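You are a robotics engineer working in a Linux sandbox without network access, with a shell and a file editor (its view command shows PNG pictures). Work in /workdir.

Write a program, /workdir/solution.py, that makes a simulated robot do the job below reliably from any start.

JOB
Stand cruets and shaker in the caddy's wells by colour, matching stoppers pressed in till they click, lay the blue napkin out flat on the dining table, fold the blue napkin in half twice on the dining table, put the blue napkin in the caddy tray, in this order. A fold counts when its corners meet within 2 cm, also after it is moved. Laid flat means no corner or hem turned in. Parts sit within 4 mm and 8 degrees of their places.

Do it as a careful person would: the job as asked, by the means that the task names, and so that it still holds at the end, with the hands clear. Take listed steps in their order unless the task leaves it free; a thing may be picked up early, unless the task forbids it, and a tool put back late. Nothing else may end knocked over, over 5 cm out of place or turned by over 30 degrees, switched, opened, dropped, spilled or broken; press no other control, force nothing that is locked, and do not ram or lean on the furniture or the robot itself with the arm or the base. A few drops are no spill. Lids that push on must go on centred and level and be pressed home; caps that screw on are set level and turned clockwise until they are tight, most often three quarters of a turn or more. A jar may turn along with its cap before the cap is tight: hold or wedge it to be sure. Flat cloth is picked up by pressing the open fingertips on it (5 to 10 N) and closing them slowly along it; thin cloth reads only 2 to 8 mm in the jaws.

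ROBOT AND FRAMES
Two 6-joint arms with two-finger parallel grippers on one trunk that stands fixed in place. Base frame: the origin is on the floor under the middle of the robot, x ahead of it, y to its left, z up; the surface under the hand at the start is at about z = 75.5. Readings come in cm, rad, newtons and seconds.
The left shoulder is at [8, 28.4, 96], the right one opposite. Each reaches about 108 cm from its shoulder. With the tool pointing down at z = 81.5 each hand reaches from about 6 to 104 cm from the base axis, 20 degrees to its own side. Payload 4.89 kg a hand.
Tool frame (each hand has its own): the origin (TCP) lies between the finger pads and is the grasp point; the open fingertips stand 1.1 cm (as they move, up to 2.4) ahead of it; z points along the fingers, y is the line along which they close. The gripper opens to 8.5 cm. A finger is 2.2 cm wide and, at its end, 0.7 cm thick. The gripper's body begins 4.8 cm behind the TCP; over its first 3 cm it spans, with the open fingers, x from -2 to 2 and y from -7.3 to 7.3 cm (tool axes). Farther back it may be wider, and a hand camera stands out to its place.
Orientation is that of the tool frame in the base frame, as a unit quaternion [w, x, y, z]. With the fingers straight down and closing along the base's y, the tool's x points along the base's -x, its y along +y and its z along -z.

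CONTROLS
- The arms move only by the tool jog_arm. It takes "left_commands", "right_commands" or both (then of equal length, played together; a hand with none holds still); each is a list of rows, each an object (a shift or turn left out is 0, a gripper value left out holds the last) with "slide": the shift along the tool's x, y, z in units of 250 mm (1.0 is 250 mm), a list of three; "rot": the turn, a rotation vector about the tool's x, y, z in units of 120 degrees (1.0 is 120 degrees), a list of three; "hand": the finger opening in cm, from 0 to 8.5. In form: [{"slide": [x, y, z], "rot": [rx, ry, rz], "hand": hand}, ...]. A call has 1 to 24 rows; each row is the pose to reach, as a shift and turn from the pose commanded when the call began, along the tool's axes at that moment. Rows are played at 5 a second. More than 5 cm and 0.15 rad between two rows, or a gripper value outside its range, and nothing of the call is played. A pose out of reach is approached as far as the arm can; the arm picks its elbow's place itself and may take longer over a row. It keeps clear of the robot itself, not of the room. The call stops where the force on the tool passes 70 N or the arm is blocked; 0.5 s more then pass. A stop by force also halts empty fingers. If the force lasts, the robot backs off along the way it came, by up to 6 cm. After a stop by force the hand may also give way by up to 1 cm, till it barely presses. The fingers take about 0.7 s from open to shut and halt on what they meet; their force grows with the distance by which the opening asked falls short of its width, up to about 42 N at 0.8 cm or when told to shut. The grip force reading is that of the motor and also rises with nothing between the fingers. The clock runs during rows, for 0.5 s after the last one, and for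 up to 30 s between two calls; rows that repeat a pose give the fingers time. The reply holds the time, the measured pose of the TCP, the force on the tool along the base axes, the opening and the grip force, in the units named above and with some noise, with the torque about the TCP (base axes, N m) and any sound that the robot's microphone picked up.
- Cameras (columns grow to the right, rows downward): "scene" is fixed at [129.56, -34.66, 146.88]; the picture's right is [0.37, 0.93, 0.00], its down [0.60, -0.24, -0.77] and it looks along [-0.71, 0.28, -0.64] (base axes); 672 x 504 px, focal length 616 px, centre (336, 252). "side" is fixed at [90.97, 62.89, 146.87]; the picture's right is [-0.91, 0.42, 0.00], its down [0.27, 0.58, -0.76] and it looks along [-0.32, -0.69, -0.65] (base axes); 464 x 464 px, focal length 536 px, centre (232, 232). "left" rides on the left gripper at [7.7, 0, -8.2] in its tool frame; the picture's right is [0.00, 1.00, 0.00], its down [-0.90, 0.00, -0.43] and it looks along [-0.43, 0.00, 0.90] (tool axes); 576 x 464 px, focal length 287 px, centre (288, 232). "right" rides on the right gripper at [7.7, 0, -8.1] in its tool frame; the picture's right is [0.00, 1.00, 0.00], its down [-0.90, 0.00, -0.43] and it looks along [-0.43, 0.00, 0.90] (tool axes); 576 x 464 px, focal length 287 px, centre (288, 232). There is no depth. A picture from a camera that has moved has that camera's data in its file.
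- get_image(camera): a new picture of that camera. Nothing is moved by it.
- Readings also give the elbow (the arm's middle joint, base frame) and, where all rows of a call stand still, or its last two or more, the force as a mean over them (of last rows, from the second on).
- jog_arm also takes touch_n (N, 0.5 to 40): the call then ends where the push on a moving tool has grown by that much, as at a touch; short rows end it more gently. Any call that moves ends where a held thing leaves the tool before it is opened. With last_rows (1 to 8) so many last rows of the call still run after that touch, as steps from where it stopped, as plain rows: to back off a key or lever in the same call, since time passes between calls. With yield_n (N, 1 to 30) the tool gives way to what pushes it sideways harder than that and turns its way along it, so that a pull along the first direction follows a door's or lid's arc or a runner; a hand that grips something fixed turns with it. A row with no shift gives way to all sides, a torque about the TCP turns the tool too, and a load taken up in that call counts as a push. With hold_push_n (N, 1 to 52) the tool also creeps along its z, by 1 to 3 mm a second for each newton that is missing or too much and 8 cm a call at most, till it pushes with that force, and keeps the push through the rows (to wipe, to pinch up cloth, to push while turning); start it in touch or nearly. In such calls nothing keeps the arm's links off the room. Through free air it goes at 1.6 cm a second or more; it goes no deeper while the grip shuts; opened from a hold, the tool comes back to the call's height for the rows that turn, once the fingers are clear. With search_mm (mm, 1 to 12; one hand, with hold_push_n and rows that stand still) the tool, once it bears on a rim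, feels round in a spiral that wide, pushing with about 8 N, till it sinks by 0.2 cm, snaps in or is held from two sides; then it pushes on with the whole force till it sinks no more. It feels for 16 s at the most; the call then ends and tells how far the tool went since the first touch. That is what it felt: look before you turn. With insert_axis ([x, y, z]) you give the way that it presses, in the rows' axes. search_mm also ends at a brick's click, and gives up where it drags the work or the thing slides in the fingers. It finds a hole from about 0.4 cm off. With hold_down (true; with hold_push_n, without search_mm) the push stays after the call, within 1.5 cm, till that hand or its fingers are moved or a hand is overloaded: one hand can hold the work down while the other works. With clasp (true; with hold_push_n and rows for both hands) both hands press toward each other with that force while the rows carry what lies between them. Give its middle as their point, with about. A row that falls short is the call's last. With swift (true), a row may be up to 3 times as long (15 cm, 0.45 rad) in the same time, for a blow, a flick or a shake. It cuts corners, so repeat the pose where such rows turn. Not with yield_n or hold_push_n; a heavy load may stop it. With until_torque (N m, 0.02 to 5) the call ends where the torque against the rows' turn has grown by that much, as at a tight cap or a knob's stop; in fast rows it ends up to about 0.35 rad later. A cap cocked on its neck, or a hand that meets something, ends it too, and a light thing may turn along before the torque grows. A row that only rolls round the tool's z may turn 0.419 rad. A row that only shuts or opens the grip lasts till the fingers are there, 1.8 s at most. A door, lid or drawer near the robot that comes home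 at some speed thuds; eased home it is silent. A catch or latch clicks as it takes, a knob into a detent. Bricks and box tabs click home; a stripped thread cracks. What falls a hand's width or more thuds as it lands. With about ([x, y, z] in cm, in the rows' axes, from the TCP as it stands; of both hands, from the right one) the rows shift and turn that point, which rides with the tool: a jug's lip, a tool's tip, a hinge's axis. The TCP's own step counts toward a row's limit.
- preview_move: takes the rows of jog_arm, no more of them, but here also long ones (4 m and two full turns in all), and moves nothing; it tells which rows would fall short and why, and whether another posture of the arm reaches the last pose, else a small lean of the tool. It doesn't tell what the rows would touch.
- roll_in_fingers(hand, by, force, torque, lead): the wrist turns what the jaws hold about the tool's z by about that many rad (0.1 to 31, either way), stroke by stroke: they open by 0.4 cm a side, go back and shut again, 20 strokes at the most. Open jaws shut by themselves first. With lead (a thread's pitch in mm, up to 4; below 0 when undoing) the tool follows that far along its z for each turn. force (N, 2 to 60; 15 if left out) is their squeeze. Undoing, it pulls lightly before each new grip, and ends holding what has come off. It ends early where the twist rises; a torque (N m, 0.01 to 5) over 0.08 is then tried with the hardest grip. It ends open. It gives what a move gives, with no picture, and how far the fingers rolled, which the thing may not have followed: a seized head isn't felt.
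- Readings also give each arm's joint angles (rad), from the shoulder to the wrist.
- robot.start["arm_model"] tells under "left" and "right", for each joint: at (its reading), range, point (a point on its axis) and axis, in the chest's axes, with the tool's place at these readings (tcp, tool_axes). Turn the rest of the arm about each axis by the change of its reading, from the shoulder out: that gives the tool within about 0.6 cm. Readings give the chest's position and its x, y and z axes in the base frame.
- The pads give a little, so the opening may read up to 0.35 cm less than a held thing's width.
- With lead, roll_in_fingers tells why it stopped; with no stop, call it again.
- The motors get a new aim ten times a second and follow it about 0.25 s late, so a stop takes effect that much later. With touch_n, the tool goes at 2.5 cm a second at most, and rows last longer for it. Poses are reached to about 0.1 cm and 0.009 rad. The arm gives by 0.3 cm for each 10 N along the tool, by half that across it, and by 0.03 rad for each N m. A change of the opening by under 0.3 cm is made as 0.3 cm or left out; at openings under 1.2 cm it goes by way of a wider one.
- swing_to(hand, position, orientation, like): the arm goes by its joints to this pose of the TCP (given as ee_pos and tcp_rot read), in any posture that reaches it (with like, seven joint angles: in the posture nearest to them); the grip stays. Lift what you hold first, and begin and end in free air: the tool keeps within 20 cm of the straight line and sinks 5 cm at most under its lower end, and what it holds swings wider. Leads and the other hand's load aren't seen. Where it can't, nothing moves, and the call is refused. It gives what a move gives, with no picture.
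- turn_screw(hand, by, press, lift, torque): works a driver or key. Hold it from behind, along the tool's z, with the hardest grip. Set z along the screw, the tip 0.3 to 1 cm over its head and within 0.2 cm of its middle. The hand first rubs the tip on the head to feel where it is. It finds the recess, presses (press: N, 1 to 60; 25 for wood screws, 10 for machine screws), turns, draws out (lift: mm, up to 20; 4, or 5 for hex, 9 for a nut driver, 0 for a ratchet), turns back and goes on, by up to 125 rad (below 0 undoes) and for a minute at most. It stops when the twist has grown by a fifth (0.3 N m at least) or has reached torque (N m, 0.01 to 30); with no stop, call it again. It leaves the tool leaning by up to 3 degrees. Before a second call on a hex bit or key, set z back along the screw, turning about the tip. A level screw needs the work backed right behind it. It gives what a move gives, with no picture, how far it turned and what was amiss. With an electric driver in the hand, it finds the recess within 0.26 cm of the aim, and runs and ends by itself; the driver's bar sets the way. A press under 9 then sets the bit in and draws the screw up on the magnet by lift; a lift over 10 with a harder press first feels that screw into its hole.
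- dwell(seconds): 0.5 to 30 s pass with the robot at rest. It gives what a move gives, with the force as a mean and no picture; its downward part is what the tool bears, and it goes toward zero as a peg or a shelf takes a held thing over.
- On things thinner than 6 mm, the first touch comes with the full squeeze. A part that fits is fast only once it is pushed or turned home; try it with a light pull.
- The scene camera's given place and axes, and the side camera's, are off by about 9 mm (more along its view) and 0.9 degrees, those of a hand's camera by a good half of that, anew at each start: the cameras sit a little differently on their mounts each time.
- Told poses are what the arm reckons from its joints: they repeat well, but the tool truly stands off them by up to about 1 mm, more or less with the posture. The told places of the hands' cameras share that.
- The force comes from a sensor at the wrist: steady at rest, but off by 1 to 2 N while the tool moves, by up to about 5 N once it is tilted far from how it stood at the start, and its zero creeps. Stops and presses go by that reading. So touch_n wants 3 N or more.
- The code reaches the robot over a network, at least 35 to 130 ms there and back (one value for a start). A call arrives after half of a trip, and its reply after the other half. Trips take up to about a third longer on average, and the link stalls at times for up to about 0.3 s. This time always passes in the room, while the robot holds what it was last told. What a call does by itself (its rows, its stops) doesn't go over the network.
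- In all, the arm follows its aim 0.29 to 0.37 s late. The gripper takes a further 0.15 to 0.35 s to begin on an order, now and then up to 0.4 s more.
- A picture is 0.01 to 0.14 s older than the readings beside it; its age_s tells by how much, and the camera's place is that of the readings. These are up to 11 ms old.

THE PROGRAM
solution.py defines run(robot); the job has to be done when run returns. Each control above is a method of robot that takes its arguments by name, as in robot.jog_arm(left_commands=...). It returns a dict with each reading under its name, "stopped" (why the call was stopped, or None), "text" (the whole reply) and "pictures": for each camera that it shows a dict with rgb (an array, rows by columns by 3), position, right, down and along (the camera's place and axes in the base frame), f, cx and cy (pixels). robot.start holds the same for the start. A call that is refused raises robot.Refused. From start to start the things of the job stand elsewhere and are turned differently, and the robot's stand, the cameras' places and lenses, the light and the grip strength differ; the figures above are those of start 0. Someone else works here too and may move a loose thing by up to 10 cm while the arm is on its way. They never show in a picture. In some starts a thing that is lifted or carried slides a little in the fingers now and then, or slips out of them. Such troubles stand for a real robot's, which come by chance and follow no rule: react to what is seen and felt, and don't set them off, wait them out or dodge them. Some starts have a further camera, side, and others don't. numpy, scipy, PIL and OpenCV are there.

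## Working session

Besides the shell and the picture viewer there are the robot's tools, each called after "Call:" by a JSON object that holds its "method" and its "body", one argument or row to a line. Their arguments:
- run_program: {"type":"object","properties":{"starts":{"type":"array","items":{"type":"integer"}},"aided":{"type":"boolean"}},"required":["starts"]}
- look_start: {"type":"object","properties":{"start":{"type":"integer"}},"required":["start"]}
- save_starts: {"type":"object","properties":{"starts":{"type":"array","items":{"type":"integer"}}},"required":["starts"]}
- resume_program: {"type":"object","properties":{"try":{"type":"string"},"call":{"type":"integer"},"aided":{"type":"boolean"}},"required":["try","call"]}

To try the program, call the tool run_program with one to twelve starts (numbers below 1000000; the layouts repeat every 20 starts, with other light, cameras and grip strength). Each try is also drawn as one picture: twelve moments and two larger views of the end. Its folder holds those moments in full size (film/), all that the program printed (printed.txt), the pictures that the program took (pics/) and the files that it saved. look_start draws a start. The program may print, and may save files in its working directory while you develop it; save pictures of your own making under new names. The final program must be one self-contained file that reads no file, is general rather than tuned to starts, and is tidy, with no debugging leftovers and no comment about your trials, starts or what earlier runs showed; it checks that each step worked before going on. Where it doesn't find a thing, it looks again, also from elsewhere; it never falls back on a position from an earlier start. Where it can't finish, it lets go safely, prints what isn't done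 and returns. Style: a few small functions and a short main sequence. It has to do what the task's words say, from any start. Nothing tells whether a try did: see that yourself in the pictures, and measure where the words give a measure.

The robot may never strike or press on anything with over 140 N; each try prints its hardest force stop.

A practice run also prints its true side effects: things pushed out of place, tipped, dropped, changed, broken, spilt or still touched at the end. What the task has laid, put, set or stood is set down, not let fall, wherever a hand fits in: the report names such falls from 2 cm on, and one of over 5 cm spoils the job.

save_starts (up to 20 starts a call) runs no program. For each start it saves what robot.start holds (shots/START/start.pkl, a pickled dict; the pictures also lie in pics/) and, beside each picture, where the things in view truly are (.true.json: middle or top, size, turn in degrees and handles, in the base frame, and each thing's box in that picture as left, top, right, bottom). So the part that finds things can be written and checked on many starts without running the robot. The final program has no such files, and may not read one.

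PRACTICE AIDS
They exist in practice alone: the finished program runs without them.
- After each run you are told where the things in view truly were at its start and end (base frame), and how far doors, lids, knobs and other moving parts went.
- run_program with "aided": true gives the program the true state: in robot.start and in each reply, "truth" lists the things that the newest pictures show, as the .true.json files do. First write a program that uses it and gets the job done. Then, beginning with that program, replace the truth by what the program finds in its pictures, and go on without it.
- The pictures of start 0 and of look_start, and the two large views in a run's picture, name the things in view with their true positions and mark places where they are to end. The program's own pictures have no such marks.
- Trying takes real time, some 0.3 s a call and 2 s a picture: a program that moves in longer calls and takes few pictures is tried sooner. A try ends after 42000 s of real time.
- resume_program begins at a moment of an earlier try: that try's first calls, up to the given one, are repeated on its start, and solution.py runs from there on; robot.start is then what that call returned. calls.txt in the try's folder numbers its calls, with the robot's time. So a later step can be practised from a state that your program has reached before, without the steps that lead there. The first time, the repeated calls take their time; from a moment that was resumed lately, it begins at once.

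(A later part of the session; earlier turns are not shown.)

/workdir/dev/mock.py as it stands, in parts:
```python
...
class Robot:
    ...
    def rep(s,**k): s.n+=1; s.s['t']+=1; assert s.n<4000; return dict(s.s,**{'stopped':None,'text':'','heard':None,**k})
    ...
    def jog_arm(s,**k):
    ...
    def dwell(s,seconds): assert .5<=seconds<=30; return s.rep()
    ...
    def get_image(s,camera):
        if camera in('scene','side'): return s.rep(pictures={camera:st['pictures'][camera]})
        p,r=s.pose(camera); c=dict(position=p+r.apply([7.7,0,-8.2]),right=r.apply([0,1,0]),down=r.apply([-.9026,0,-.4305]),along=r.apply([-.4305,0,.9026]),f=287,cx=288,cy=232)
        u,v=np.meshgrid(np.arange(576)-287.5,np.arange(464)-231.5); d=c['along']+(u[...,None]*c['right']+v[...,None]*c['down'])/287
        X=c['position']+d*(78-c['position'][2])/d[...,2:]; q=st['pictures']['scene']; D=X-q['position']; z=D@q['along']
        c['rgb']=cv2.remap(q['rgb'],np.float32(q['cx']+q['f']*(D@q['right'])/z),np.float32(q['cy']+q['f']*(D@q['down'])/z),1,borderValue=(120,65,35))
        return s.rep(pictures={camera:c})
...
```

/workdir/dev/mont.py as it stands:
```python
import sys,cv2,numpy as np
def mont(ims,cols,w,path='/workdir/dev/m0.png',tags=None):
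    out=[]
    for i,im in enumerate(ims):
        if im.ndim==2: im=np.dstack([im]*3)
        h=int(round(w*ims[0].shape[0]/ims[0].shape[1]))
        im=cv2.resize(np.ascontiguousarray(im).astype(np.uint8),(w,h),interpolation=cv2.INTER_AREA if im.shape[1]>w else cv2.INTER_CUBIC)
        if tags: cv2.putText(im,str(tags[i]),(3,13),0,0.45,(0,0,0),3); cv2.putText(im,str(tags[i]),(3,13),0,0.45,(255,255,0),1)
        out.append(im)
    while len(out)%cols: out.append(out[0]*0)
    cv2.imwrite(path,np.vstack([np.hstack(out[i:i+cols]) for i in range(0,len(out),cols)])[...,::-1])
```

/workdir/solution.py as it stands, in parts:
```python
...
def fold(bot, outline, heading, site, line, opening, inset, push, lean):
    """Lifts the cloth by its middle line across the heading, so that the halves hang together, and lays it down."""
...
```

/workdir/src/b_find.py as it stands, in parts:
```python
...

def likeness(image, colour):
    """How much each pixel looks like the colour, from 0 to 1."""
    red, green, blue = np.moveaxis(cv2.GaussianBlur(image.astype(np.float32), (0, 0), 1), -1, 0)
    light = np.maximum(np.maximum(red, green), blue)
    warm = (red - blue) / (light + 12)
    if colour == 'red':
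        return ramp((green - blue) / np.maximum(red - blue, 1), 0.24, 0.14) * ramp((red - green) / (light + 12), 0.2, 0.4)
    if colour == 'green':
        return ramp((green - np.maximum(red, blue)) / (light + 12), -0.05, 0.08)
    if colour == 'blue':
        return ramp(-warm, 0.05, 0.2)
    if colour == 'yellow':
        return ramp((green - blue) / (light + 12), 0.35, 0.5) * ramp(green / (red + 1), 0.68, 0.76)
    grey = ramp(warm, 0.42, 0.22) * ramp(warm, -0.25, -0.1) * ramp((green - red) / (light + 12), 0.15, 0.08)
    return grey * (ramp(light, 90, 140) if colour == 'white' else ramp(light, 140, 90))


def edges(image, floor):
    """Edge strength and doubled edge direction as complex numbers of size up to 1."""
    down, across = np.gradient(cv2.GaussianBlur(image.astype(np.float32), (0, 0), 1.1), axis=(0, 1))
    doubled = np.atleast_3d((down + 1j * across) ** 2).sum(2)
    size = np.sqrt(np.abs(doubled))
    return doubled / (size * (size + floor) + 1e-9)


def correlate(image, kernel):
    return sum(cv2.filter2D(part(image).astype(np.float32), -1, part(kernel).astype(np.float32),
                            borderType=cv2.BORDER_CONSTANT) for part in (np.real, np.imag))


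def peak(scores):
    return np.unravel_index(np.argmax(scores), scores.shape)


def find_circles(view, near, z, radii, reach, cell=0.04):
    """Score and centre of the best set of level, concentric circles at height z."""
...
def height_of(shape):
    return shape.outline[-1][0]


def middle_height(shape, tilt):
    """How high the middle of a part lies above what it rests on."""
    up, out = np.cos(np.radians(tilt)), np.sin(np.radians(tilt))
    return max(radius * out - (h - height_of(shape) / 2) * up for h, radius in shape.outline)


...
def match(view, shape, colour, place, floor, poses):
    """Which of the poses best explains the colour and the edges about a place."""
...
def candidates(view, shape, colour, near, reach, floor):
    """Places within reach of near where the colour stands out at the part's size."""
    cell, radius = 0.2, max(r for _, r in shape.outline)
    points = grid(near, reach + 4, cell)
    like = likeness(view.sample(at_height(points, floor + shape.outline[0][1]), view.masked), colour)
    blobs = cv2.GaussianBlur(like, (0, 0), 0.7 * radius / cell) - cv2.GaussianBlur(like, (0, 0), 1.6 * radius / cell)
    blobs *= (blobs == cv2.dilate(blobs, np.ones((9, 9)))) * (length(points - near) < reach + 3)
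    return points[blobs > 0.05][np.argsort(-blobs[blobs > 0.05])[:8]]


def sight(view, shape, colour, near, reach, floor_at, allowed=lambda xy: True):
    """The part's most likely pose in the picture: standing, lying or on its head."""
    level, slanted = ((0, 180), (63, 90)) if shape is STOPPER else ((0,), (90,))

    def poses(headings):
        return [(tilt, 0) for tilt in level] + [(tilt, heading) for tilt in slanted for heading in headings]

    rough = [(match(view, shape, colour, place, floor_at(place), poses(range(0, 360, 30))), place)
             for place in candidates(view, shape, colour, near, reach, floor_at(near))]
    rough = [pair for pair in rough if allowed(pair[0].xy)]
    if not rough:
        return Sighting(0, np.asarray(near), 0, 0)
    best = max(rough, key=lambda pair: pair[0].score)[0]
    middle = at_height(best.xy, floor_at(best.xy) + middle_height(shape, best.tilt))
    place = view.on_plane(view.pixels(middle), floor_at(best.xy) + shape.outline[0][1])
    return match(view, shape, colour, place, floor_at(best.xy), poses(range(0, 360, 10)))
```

View /workdir/dev/m0.png

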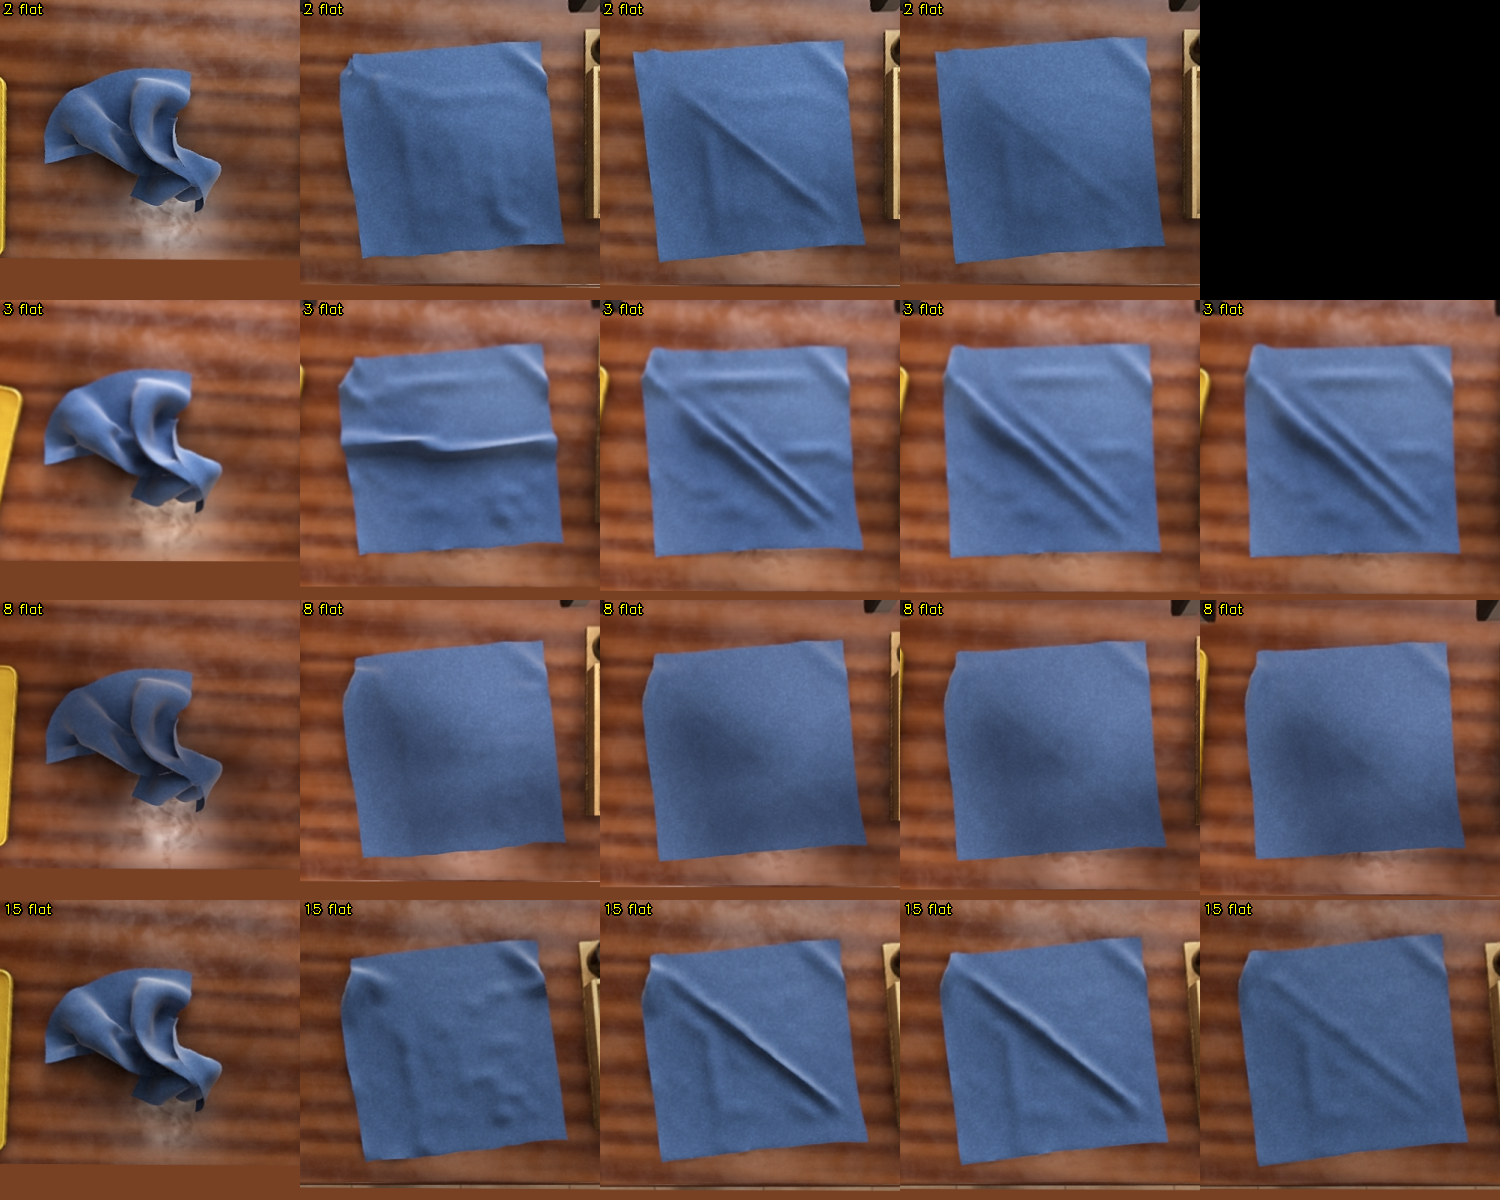

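```bash
cd /workdir; for d in runs/0[12]*; do if grep -q 'def segdist' $d/solution.py 2>/dev/null; then echo "== $d"; cut -c1-170 $d/printed.txt | grep -v '^$' | head -9; fi; done; cat dev/ev.py | head -30
```

```text
== runs/019_start10
SLID left soy cruet [-0.12  0.08 -2.68] 7 3.8
MOVED left chili cruet [70.2 21.4] ([69.3, -12.8, 80.0], 0) 44.7
LYING chili cruet ([55.9, -17.1, 80.3], 12)
MOVED left sesame shaker [63.2 30.8] ([61.1, -4.4, 79.2], 0) 72.1
LYING sesame shaker ([55.0, -21.9, 77.6], 106)
MOVED left vinegar cruet [70.7 30.4] ([68.6, -3.8, 80.0], 0) 99.9
LYING vinegar cruet ([51.6, -14.7, 77.9], 90)
LYING white stopper ([53.0, -11.4, 77.0], 180)
LYING red stopper ([55.1, -8.4, 77.0], 63)
== runs/019_start13
MISS right white stopper
MISS right white stopper
MISS right white stopper
MISS right white stopper
MISS right white stopper
MISS right red stopper
MISS right red stopper
MISS right red stopper
MISS right red stopper
== runs/019_start14
MOVED left sesame shaker [66.6 30.5] ([65.8, 28.3, 79.2], 0) 88.0
MOVED left sesame shaker [65.8 28.3] ([63.9, 23.2, 79.2], 0) 89.2
whi 86.87 25 snap; red 86.82 25 snap; bla 86.84 25 snap; 
== runs/019_start15
MISS right white stopper
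MISS right white stopper
MISS right white stopper
MISS right white stopper
MISS right white stopper
MISS right red stopper
MISS right red stopper
MISS right red stopper
MISS right red stopper
== runs/019_start3
SLID left chili cruet [-0.06 -0.01 -0.28] 0 3.72
search sesame shaker [ 75.23 -44.43  81.27]
search vinegar cruet [ 76.19 -33.43  81.2 ]
whi 86.76 15 snap; red 86.77 35 snap; bla 86.71 15 snap; 
== runs/019_start5
MISS right white stopper
MISS right white stopper
MISS right white stopper
MISS right white stopper
MISS right white stopper
DESC red stopper [56.44 23.   88.19]
DESC red stopper [56.21 22.92 88.05]
DESC red stopper [55.91 22.91 87.75]
DESC red stopper [55.97 22.87 87.43]
== runs/019_start7
whi 86.79 25 snap; red 86.75 15 snap; bla 86.67 50 ; 
== runs/019_start9
MISS right white stopper
MISS right white stopper
MISS right white stopper
MISS right white stopper
MISS right white stopper
MISS right red stopper
MISS right red stopper
MISS right red stopper
MISS right red stopper
import sys,pickle,glob,time; sys.path.insert(0,'/workdir/dev')
from mont import *
import os
for f in sorted(glob.glob('/workdir/src/[a-y]_*.py')): exec(compile(open(f).read(),f,'exec'))
cv2.setNumThreads(1)
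NAMES={'soy cruet':(CRUET,'black'),'chili cruet':(CRUET,'red'),'vinegar cruet':(CRUET,'white'),'sesame shaker':(SHAKER,'green'),'black stopper':(STOPPER,'black'),'red stopper':(STOPPER,'red'),'white stopper':(STOPPER,'white')}
def mkview(p,mount=None):
    v=View(p,p.get('mount',np.zeros(6)) if mount is None else mount)
    if 'posture' in p: v.hide_fingers(p['posture'][:3],tool_rotation(p['posture'][3],p['posture'][4:]),p['w'])
    elif 'pose' in p: v.hide_fingers(p['pose'][0],Rotation.from_matrix(p['pose'][1]),p['w'])
    return v
def inrect(t,xy):
    d=np.asarray(xy)-t['centre'][:2]; u=unit(t['yaw']); return abs(d@u)<t['size'][0]/2 and abs(d@[-u[1],u[0]])<t['size'][1]/2
def floorfn(L):
    R={}
    for p in L:
        for t in p['truth'] or []:
            if t['name'] in('table caddy','yellow drying tray'): R.setdefault(t['name'],t)
    return lambda xy: 76.05 if any(inrect(t,xy) for t in R.values()) else 75.5
def crop(v,xy,z,s=None,shape=None,half=6):
    G=at_height(grid(xy,half,half/60),z); im=v.sample(G).copy()
    if s is not None:
        sh,_=draw(v,shape,at_height(s.xy,z),s.tilt,s.heading,G,half/60)
        e=(cv2.dilate(sh,np.ones((2,2)))!=cv2.erode(sh,np.ones((2,2)))); im[e]=im[e]//2+[0,127,127]
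    return im
```

```bash
cd /workdir; for d in runs/018* runs/020* runs/021*; do [ -s $d/printed.txt ] && { echo "== $d"; cut -c1-150 $d/printed.txt | grep -v '^$' | head -5; }; done 2>/dev/null | head -60; grep -l 'def segdist' runs/*/solution.py | tr '\n' ' '
```

```text
== runs/018_start1
SLID right sesame shaker [ 0.09 -0.11 -0.49] 0 63.5 3.73
well sesame shaker [76.77, -39.37, 83.71] 3.73
search [76.26, -39.16, 81.72]
CADDY ([66.1, -31.7, 77.0], 0)
well chili cruet [76.46, -34.23, 83.43] 3.75
== runs/018_start10
LIFT left chili cruet 76.8 stopped in row 3 (left hand): the held thing left the tool; the commanded pose is now the measured one None [70.19, 21.39, 
  -> ([70.7, 9.0, 77.4], 90) None
LYING chili cruet ([70.7, 9.0, 77.4], 90)
whi 86.79 35 snap
red 85.93 50 None
== runs/018_start2
whi 86.75 25 snap
red 86.82 35 snap
bla 86.7 15 snap
== runs/018_start3
LIFT right soy cruet 27.8 stopped in row 3 (right hand): the held thing left the tool; the commanded pose is now the measured one None [52.11, -9.97, 
  -> ([46.3, -11.0, 77.4], 90) None
LYING soy cruet ([46.3, -11.0, 77.4], 90)
SLID right sesame shaker [ 0.09 -0.18 -0.83] 2 67.1 3.72
well sesame shaker [75.79, -44.67, 84.01] 3.72
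== runs/018_start4
well sesame shaker [75.73, -45.02, 83.27] 3.76
search [75.78, -44.43, 81.29]
CADDY ([65.9, -36.1, 77.0], 0)
well chili cruet [75.92, -39.87, 83.66] 3.8
search [75.92, -39.5, 81.27]
== runs/018_start5
MOVED left sesame shaker [63.9 26.6 79.2] ([64.5, 20.7, 79.2], 0) 37.9
SLID left sesame shaker [12.42 35.23 -9.69] 90 51.3 3.69
put sesame shaker -0.68 3.69 None
MOVED right sesame shaker [ 52.  -15.   75.5] ([64.4, 20.2, 77.9], 90) 62.4
LYING sesame shaker ([64.4, 20.2, 77.9], 90)
== runs/018_start7
LIFT right sesame shaker 59.1 stopped in row 3 (right hand): the held thing left the tool; the commanded pose is now the measured one thud [57.02, -5.
  -> ([53.6, -5.3, 77.4], 90) None
LYING sesame shaker ([53.6, -5.3, 77.4], 90)
put chili cruet 2.98 3.75 stopped in row 3 (left hand): the force on the tool changed 
MOVED right chili cruet [57.  -5.  75.5] ([62.0, -6.5, 77.4], 90) 86.4
== runs/018_start9
Traceback (most recent call last):
== runs/021_start0
Traceback (most recent call last):
== runs/021_start1
Traceback (most recent call last):
== runs/021_start3
Traceback (most recent call last):
runs/019_start10/solution.py runs/019_start13/solution.py runs/019_start14/solution.py runs/019_start15/solution.py runs/019_start3/solution.py runs/019_start5/solution.py runs/019_start7/solution.py runs/019_start9/solution.py 
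```

```bash
cd /workdir; cp -r src src_old; cp dev/ev.py dev/ev_old.py
python - <<'EOF'
import json,glob
for s in range(20):
    T=json.load(open(glob.glob(f'/workdir/shots/{s}/pics/*scene.true.json')[0])); T=T if isinstance(T,list) else T['things']; T={t['name']:t for t in T}
    t=T['dining table']; n=T['blue napkin']; print(s,t['top'],t['yaw'],[round(a-b,1) for a,b in zip(n['centre'],t['top'])],n['lies_open'],end=' | ')
EOF
cat > src/a_base.py <<'EOF'
"""Fills the caddy's wells, stoppers the cruets, then lays out, folds and stows the napkin.

Lengths are in cm and angles in degrees. Heights count from the table top, and a hand's place
is that of its shut fingertips.
"""
from collections import namedtuple
from functools import partial

import cv2
import numpy as np
from scipy.ndimage import gaussian_filter1d, maximum_filter1d, minimum_filter1d
from scipy.optimize import least_squares, linear_sum_assignment
from scipy.spatial.transform import Rotation

# ---- The robot and its cameras ----

TABLE_Z = 75.5
TIP = 2.3
HANDS = ('left', 'right')
SIDE = {'left': 1, 'right': -1}
ARM_BASE = {'left': np.array([6.0, 42.0]), 'right': np.array([6.0, -42.0])}
OPEN, SHUT = 8.5, 0.0
UPRIGHT = (0, 0)
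BLANK = (120, 65, 35)

Aim = namedtuple('Aim', 'xy z yaw lean grip', defaults=[None] * 5)


class Trouble(Exception):
    """A step did not work out."""


def require(condition, complaint):
    if not condition:
        raise Trouble(complaint)


def unit(degrees):
    return np.array([np.cos(np.radians(degrees)), np.sin(np.radians(degrees))])


def bearing(v):
    return np.degrees(np.arctan2(v[1], v[0]))


def length(v):
    return np.linalg.norm(v, axis=-1)


def wrapped(degrees, period=360):
    return (degrees + period / 2) % period - period / 2


def ramp(values, zero, one):
    return np.clip((values - zero) / (one - zero), 0, 1)


def at_height(xy, z):
    xy = np.asarray(xy, float)
    return np.concatenate([xy, np.full(xy.shape[:-1] + (1,), z)], -1)


def grid(centre, half, cell):
    offsets = np.arange(-round(half / cell), round(half / cell) + 1) * cell
    return np.asarray(centre) + np.stack(np.meshgrid(offsets, offsets, indexing='ij'), -1)


class Box(namedtuple('Box', 'xy heading half top', defaults=[(0, 0), 0])):
    """A rectangle on the table, with its own axes and its height."""

    def outer(self, local):
        return self.xy + np.asarray(local) @ [unit(self.heading), unit(self.heading + 90)]

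    def inner(self, xy):
        return (np.asarray(xy) - self.xy) @ [unit(-self.heading), unit(90 - self.heading)]

    def gap(self, xy):
        """How far places lie outside of it; inside, this is below zero."""
        over = abs(self.inner(xy)) - self.half
        return length(np.maximum(over, 0)) + np.minimum(over.max(-1), 0)


def setback(opening):
    """How far the fingertips draw back as they open."""
    return TIP - np.interp(opening, [0, 2.5, 4, 6, 8.5], [2.38, 2.37, 2.26, 1.89, 1.07])


def tool_rotation(yaw, lean):
    """The tool points down, turned by yaw, with its top tipped toward lean."""
    tipped = Rotation.from_rotvec([-lean[1], lean[0], 0], degrees=True)
    return tipped * Rotation.from_euler('yz', [180, yaw], degrees=True)


def stooped(hand, pose):
    """The pose with the tool leaning toward its arm as far as it takes to reach it."""
    pose = pose.copy()
    for _ in range(40):
        wrist = pose[:3] + tool_rotation(0, pose[4:]).apply([0, 0, -26.5])
        inward = ARM_BASE[hand] - wrist[:2]
        if np.hypot(length(inward) - 10.7, wrist[2] - 20.5) < 80.5:
            break
        pose[4:] += unit(bearing(inward))
    return pose


class Bot:
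    """The robot with its latest readings and the corrections of its hand cameras."""

    def __init__(self, robot):
        self.robot = robot
        self.state = dict(robot.start)
        self.mount = {camera: np.zeros(6) for camera in (*HANDS, 'scene')}
        self.heard = ''

    def rotation(self, hand):
        return Rotation.from_quat(np.roll(self.state[hand + '_tcp_rot'], -1))

    def position(self, hand):
        return self.state[hand + '_ee_pos'] + self.rotation(hand).apply([0, 0, TIP]) - (0, 0, TABLE_Z)

    def place(self, hand):
        return self.position(hand)[:2]

    def height(self, hand):
        return self.position(hand)[2]

    def opening(self, hand):
        return self.state[hand + '_grip_width']

    def force(self, hand):
        return np.array(self.state[hand + '_ft_force'], float)

    def posture(self, hand):
        """x, y, z, yaw and lean of a tool, the yaw within the wrist's range."""
        rotation = self.rotation(hand)
        up = rotation.apply([0, 0, -1])
        lean = unit(bearing(up)) * np.degrees(np.arctan2(length(up[:2]), up[2]))
        yaw = -(tool_rotation(0, lean).inv() * rotation).as_euler('zyx', degrees=True)[0]
        return np.r_[self.position(hand), wrapped(yaw + 30 * SIDE[hand]) - 30 * SIDE[hand], lean]

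    def row(self, hand, pose, grip):
        back = self.rotation(hand).inv()
        turn = back * tool_rotation(pose[3], pose[4:])
        slide = back.apply(pose[:3] - self.position(hand)) + (0, 0, TIP) - turn.apply([0, 0, TIP])
        row = {'slide': (slide / 25).tolist(), 'rot': (turn.as_rotvec(degrees=True) / 120).tolist()}
        return row if grip is None else {**row, 'hand': float(grip)}

    def steps(self, paths, step):
        """Cuts the hands' ways from aim to aim into poses and grips that they play together."""
        last = {hand: self.posture(hand) for hand in paths}
        goals = {hand: pose.copy() for hand, pose in last.items()}
        steps = {hand: [] for hand in paths}
        for aims in zip(*paths.values()):
            for goal, aim in zip(goals.values(), aims):
                for part, value in zip((slice(2), 2, 3, slice(4, 6)), aim):
                    goal[part] = goal[part] if value is None else value
            legs = {hand: stooped(hand, goals[hand]) - last[hand] for hand in paths}
            count = int(max(max(length(leg[:3]) / step, (abs(leg[3]) + length(leg[4:])) / 7.5)
                            for leg in legs.values())) + 1
            for hand, aim in zip(paths, aims):
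                steps[hand] += [(last[hand] + legs[hand] * (k + 1) / count, aim.grip) for k in range(count)]
                last[hand] = last[hand] + legs[hand]
        return steps

    def move(self, paths, step=4.0, **options):
        """Takes each hand through its aims; returns whether a touch or a press ended that early."""
        steps = self.steps(paths, step)
        for first in range(0, len(next(iter(steps.values()))), 24):
            played = {hand: steps[hand][first:first + 24] for hand in paths}
            rows = {hand + '_commands': [self.row(hand, *each) for each in played[hand]] for hand in paths}
            try:
                reply = self.robot.jog_arm(**rows, **options)
            except self.robot.Refused as refusal:
                raise Trouble(f'a move was refused: {refusal}')
            self.state.update(reply)
            self.heard += reply.get('heard') or ''
            if reply['stopped']:
                require(options and 'left the tool' not in reply['stopped'], reply['stopped'])
                return True
            lag = max(length(self.position(hand) - played[hand][-1][0][:3]) for hand in paths)
            require(lag < 2 or 'hold_push_n' in options, 'an arm did not get to where it was sent')
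        return False

    def go(self, hand, *aims, **options):
        return self.move({hand: aims}, **options)

    def wait(self, seconds):
        self.state.update(self.robot.dwell(seconds=seconds))

    def view(self, camera):
        reply = self.robot.get_image(camera=camera)
        self.state.update(reply)
        view = View(reply['pictures'][camera], self.mount[camera])
        if camera in HANDS:
            view.hide_fingers(self.position(camera), self.rotation(camera), self.opening(camera))
        return view


class View:
    """A picture and its camera, corrected by a shift and a turn in the camera's own axes."""

    def __init__(self, picture, mount):
        self.picture, self.rgb, self.masked = picture, picture['rgb'], picture['rgb'].copy()
        axes = np.array([picture['right'], picture['down'], picture['along']], float).T
        self.eye = picture['position'] + axes @ mount[:3] - (0, 0, TABLE_Z)
        self.axes = axes @ Rotation.from_rotvec(mount[3:]).as_matrix()
        self.f, self.centre = picture['f'], np.array([picture['cx'], picture['cy']]) - 0.5

    def hide_fingers(self, position, rotation, opening):
        """Paints over the camera's own hand in the masked copy of the picture."""
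        gap, tip = opening / 2 - 0.3, 0.3 - setback(opening)
        for side in (1, -1):
            box = [(x, side * y, z) for x in (-1.6, 1.6)
                   for y, z in ((gap, tip), (gap + 1.8, tip), (gap + 3.5, -3.8), (8, -6.3), (min(gap, 2), -6.3))]
            cv2.fillConvexPoly(self.masked, cv2.convexHull(np.int32(self.pixels(position + rotation.apply(box)))), BLANK)

    def pixels(self, points):
        local = (points - self.eye) @ self.axes
        return self.centre + self.f * local[..., :2] / np.maximum(local[..., 2:], 1e-3)

    def on_plane(self, pixels, z):
        rays = at_height((pixels - self.centre) / self.f, 1.0) @ self.axes.T
        return (self.eye + rays * (z - self.eye[2]) / rays[..., 2:])[..., :2]

    def sample(self, points, image=None):
        u, v = np.moveaxis(self.pixels(points).astype(np.float32), -1, 0)
        return cv2.remap(self.rgb if image is None else image, u, v, cv2.INTER_LINEAR, borderValue=BLANK)
EOF
python - <<'EOF'
s=open('/workdir/src_old/b_find.py').read()
a=s.index('def likeness'); z=s.index('def sight')
head='''

# ---- Finding things in pictures ----

# A shape: (height, radius) from the foot up, the span that has the part's colour, the circles
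# that show on its top, and the tilts at which it can rest on a flat end and on its side.
Shape = namedtuple('Shape', 'outline coloured rims standing lying')
CRUET = Shape(((0, 1.9), (5.4, 1.9), (6.6, 1.15), (8.0, 1.1)), (0, 8.0), (1.1, 0.68), (0,), (90,))
SHAKER = Shape(((0, 1.9), (4.1, 1.9), (5.0, 1.35), (5.9, 1.35), (6.4, 0.9)), (0, 5.0), (0.9,), (0,), (90,))
STOPPER = Shape(((0, 0.65), (0.8, 0.65), (0.81, 1.1), (1.75, 1.1), (2.0, 0.92)), (0.8, 2.0), (0.92,), (0, 180), (63, 90))

Part = namedtuple('Part', 'name shape colour')
BOTTLES = (Part('soy cruet', CRUET, 'black'), Part('chili cruet', CRUET, 'red'),
           Part('vinegar cruet', CRUET, 'white'), Part('sesame shaker', SHAKER, 'green'))
STOPPERS = tuple(Part(f'{part.colour} stopper', STOPPER, part.colour) for part in BOTTLES if part.shape is CRUET)

# The caddy, in the axes of its tray: a row of four wells stands ahead of the tray.
FLOOR, RIM, WALL = 0.6, 3.0, 0.8
TRAY_HALF = np.array([9.3, 10.0])
WELLS = np.array([(13.3, 5.2 * k) for k in (-1.5, -0.5, 0.5, 1.5)])
RING = (2.0, 2.3)

Sighting = namedtuple('Sighting', 'score xy tilt heading')
Cloth = namedtuple('Cloth', 'xy outline')


'''
body=s[a:z].replace("radius = 0.2, max(r for _, r in shape.outline)","radius = 0.2, radius_of(shape)").replace('''def middle_height''','''def radius_of(shape):
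    return max(radius for _, radius in shape.outline)


def middle_height''')
tail='''def spot_part(part, floor_at, allowed, view, near, reach):
    """The part's most likely pose in the picture: standing, lying or on its head."""
    def best_pose(place, floor, step):
        poses = [(tilt, 0) for tilt in part.shape.standing]
        poses += [(tilt, heading) for tilt in part.shape.lying for heading in range(-180, 180, step)]
        return match(view, part.shape, part.colour, place, floor, poses)

    rough = [best_pose(place, floor_at(place), 30)
             for place in candidates(view, part.shape, part.colour, near, reach, floor_at(near))]
    best = max((sighting for sighting in rough if allowed(sighting.xy)), key=lambda each: each.score, default=None)
    if best is None or best.score < 0.1:
        return None
    floor = floor_at(best.xy)
    middle = at_height(best.xy, floor + middle_height(part.shape, best.tilt))
    best = best_pose(view.on_plane(view.pixels(middle), floor + part.shape.outline[0][1]), floor, 10)
    if best.tilt == 0:
        score, xy = find_circles(view, best.xy, floor + height_of(part.shape), part.shape.rims, 0.4)
        best = best._replace(xy=xy) if score > 0.2 else best
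    return best if best.score > 0.14 else None


def match_caddy(view, near, reach, headings, cell):
    """Score and tray of the best fit of the caddy's rims to the picture's edges."""
    points = grid(near, reach + 19, cell)
    seen = edges(16 * np.sqrt(view.sample(at_height(points, RIM))), 4)
    fits = []
    for heading in headings:
        local = Box(np.zeros(2), heading).inner(grid((0, 0), 19, cell))
        walls = abs((abs(local) - TRAY_HALF).max(-1) - WALL / 2) - WALL / 2
        rings = abs(length(local[:, :, None] - WELLS).min(-1) - np.mean(RING)) - np.ptp(RING) / 2
        lines = edges(ramp(np.minimum(walls, rings), cell / 2, -cell / 2), 0.1)
        scores = correlate(seen, lines / abs(lines).sum()) * (length(points - near) <= reach)
        fits.append((scores.max(), Box(points[peak(scores)], heading, TRAY_HALF + WALL, RIM)))
    return max(fits, key=lambda fit: fit[0])


def spot_caddy(view, near, reach):
    _, rough = match_caddy(view, near, reach, range(-180, 180, 4), 0.3)
    score, caddy = match_caddy(view, rough.xy, 1.5, rough.heading + np.arange(-4, 4.1, 0.5), 0.12)
    return caddy if score > 0.22 else None


def well_colours(view, caddy):
    """Which well has which colour."""
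    rings = caddy.outer(WELLS)[:, None] + np.mean(RING) * unit(np.arange(0, 360, 6)).T
    likes = [view.sample(at_height(rings, RIM - 0.2), likeness(view.rgb, part.colour)).mean(1) for part in BOTTLES]
    return {part.colour: WELLS[k] for part, k in zip(BOTTLES, linear_sum_assignment(likes, maximize=True)[1])}


def largest_patch(mask, points):
    """The outline of the largest patch of a mask over a grid of points; empty if there is none."""
    patches = cv2.morphologyEx(np.uint8(mask), cv2.MORPH_OPEN, np.ones((3, 3)))
    contours = cv2.findContours(patches, cv2.RETR_EXTERNAL, cv2.CHAIN_APPROX_NONE)[0]
    if not contours:
        return np.zeros((0, 2))
    columns, rows = max(contours, key=cv2.contourArea)[:, 0].T
    return points[rows, columns]


def area(outline):
    return cv2.contourArea(np.float32(outline)) if len(outline) else 0.0


def box_of(outline, top=0):
    """The smallest rectangle round an outline, heading most nearly along x."""
    turned = Box(np.zeros(2), wrapped(cv2.minAreaRect(np.float32(outline))[2], 90))
    low, high = turned.inner(outline).min(0), turned.inner(outline).max(0)
    return Box(turned.outer((low + high) / 2), turned.heading, (high - low) / 2, top)


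def spot_drying_tray(view, near, reach):
    points = grid(near, reach + 17, 0.2)
    outline = largest_patch(likeness(view.sample(at_height(points, 1.0), view.masked), 'yellow') > 0.5, points)
    return box_of(outline, 1.1) if area(outline) > 150 else None


def spot_napkin(view, near, reach):
    """The napkin's outline, anticlockwise, a point each millimetre, taken half way up the edge's blur."""
    points = grid(near, reach + 18, 0.1)
    image = view.sample(at_height(points, 0.2), view.masked).astype(np.float32)
    rough = np.uint8(likeness(image, 'blue') > 0.5)
    blueness = cv2.GaussianBlur(image[..., 2] - image[..., 0], (0, 0), 1.5)
    inside, outside = (cv2.erode(mask, np.ones((9, 9))).astype(np.float32) for mask in (rough, 1 - rough))
    cloth, ground = (cv2.GaussianBlur(blueness * mask, (0, 0), 8) / (cv2.GaussianBlur(mask, (0, 0), 8) + 1e-6)
                     for mask in (inside, outside))
    outline = largest_patch((inside > 0) | (outside == 0) & (blueness > (cloth + ground) / 2), points)
    if area(outline) < 60:
        return None
    outline = gaussian_filter1d(outline, 1.5, axis=0, mode='wrap')
    outline = outline if cv2.contourArea(np.float32(outline), True) > 0 else outline[::-1]
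    way = np.cumsum(length(outline - np.roll(outline, 1, 0)))
    outline = np.stack([np.interp(np.arange(0, way[-1], 0.1), way, part) for part in outline.T], -1)
    return Cloth(outline.mean(0), outline)
'''
open('/workdir/src/b_find.py','w').write(head+body+tail)
EOF
cat > src/c_survey.py <<'EOF'


# ---- Looking round the table ----

AHEAD = np.array([70.0, 0.0])
LOOKOUTS = np.array([(x, y) for x in (55, 72, 89) for y in range(-54, 55, 18)], float)


class Table:
    """What is known of the table: its near edge and where the things on it are."""

    def __init__(self, caddy, drying_tray, napkin):
        self.caddy, self.drying_tray, self.napkin = caddy, drying_tray, napkin
        self.edge, self.wells, self.loose, self.seated = 0.0, {}, {}, []

    def well(self, part):
        return self.caddy.outer(self.wells[part.colour])

    def row_of_wells(self):
        return Box(self.caddy.outer(WELLS.mean(0)), self.caddy.heading, np.ptp(WELLS, axis=0) / 2 + 3, RIM)

    def holders(self):
        return [self.caddy, self.row_of_wells(), self.drying_tray]

    def floor(self, xy):
        return FLOOR - 0.05 if min(box.gap(xy) for box in self.holders()) < 0 else 0.0

    def obstacles(self):
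        seated = [Box(self.well(part), 0, (1.7, 1.7), FLOOR + height_of(CRUET) + 1.2) for part in self.seated]
        return [*self.holders(), box_of(self.napkin.outline, 4), *self.loose.values(), *seated]

    def note(self, part, sighting):
        """Keeps the room that a loose part takes up."""
        half = (height_of(part.shape) / 2 if sighting.tilt % 180 else radius_of(part.shape), radius_of(part.shape))
        top = self.floor(sighting.xy) + 2 * middle_height(part.shape, sighting.tilt)
        self.loose[part] = Box(sighting.xy, sighting.heading, half, top)


def hand_for(xy):
    """The right hand, which serves the caddy, wherever it reaches well."""
    return 'right' if length(xy - ARM_BASE['right']) < 82 or xy[1] < 0 else 'left'


def park(bot, *hands):
    for hand in hands:
        rest = np.array([55, 52 * SIDE[hand]])
        if length(bot.place(hand) - rest) > 1:
            bot.go(hand, Aim(z=max(bot.height(hand), 16)), Aim(rest, 22, 0, UPRIGHT, OPEN))


def look_aim(xy, height, yaw):
    """Where a hand's camera has a place in good view from so high above the table."""
    return Aim(xy + unit(yaw) * (7.7 - 0.24 * height), height - 10.5, yaw, UPRIGHT, OPEN)


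def look(bot, hand, xy, height, yaw=0):
    aim = look_aim(xy, height, yaw)
    bot.go(hand, Aim(z=max(bot.height(hand), min(aim.z, 16))), aim, Aim())
    return bot.view(hand)


def find(bot, spot, name, height, near=None):
    """Looks for a thing near a place, then all over the table, till two looks from above agree on it."""
    if near is None:
        glimpse = spot(bot.view('scene'), AHEAD, 45)
        near = glimpse.xy if glimpse else AHEAD
    for place in (near, *LOOKOUTS[np.argsort(length(LOOKOUTS - near))]):
        last = None
        for yaw in (-50, 0, 50, 0, -50, 0):
            hand = hand_for(place)
            park(bot, *set(HANDS) - {hand})
            found = spot(look(bot, hand, place, height, yaw), place, 13)
            if found is None:
                break
            if last and length(found.xy - last.xy) < 0.03 * height and hand == hand_for(found.xy):
                return found
            last, place = found, found.xy
    raise Trouble(f'the {name} was not found')


def follow_caddy(bot, table):
    """Looks at the caddy from where the right hand is till it is seen to stand still; returns how far it had moved."""
    before = table.caddy
    for _ in range(8):
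        last, table.caddy = table.caddy, spot_caddy(bot.view('right'), table.caddy.xy, 12) or table.caddy
        if length(table.caddy.xy - last.xy) < 0.3:
            break
        bot.wait(1)
    return length(table.caddy.xy - before.xy)


def fit_mount(pictures, marks):
    """The camera's correction under which all pictures agree on the marks' places, and how well they do."""
    fit = np.r_[np.zeros(6), np.ravel([mark[0] for mark in marks])]
    for reach in (1.8, 0.5):
        seen = []
        for picture in pictures:
            view = View(picture, fit[:6])
            for k, (_, z, radii) in enumerate(marks):
                score, xy = find_circles(view, fit[6 + 2 * k:8 + 2 * k], z, radii, reach)
                seen += [(picture, k, view.pixels(at_height(xy, z)), z)] if score > 0.15 else []

        def misses(x):
            gaps = [View(picture, x[:6]).on_plane(pixel, z) - x[6 + 2 * k:8 + 2 * k] for picture, k, pixel, z in seen]
            return np.r_[np.ravel(gaps) / 0.05, x[:3] / 0.5, x[3:6] / 0.009]

        fit = least_squares(misses, least_squares(misses, fit, loss='soft_l1').x, loss='cauchy').x
    return fit[:6], (abs(misses(fit)[:-6]) < 3).sum() / (2 * len(pictures) * len(marks))


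def calibrate(bot, marks):
    """Finds how the hand cameras sit on their mounts from level circles (xy, z, radii) seen from several sides."""
    middles = [np.mean([mark[0] for mark in circles], 0) for circles in marks]
    require(len(set(map(hand_for, middles))) == 2, 'each hand needs marks on its own side')
    pictures = {hand_for(middle): [] for middle in middles}
    for shift, height, yaw in (((0, 0), 26, -90), ((0, 11), 34, 0), ((-5, -9), 26, 0), ((0, 0), 26, 90)):
        bot.move({hand: [look_aim(middle + shift, height, yaw), Aim()] for hand, middle in zip(pictures, middles)})
        for hand in pictures:
            pictures[hand].append(bot.view(hand).picture)
    for hand, circles in zip(pictures, marks):
        bot.mount[hand], agreement = fit_mount(pictures[hand], circles)
        require(agreement > 0.6, f'the {hand} camera could not be calibrated')


def feel_edge(bot, table):
    """Lowers the shut fingers in front of the table and feels for its edge."""
    x, y = table.napkin.outline[:, 0].min() - 12, table.napkin.xy[1]
    for back in range(7, 22, 7):
        bot.go('right', Aim(z=max(bot.height('right'), 12)), Aim((x - back, y), 4, 90, UPRIGHT, SHUT))
        if not bot.go('right', Aim(z=-1.5), touch_n=4):
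            touched = bot.go('right', Aim((x + 12, y)), step=0.4, touch_n=3)
            edge = bot.place('right')[0] + 0.7
            bot.go('right', Aim((edge - 3, y)), Aim(z=14))
            require(touched, "the table's edge was not felt")
            return edge
    raise Trouble("the table's edge was not found")


def survey(bot):
    """Finds the things of the job and the table's edge, and calibrates the hand cameras on the way."""
    park(bot, *HANDS)
    table = Table(find(bot, spot_caddy, 'caddy', 36), find(bot, spot_drying_tray, 'drying tray', 38),
                  find(bot, spot_napkin, 'napkin', 40))
    table.edge = feel_edge(bot, table)
    tops = []
    for part in BOTTLES + STOPPERS:
        sighting = locate(bot, table, part, table.drying_tray.xy, 28)
        table.note(part, sighting)
        tops += [(sighting.xy, table.loose[part].top, part.shape.rims)] if sighting.tilt == 0 else []
    calibrate(bot, [tops, [(well, RIM, RING) for well in table.caddy.outer(WELLS)]])
    table.caddy = find(bot, spot_caddy, 'caddy', 30, table.caddy.xy)
    table.wells = well_colours(bot.view(hand_for(table.caddy.xy)), table.caddy)
    return table


def locate(bot, table, part, near, height=22):
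    """Finds a part on the table, away from the other things of its colour."""
    taken = [box for other, box in table.loose.items() if other.colour == part.colour and other != part]
    taken += [Box(table.caddy.outer(well), 0, (1, 1)) for well in WELLS]

    def allowed(xy):
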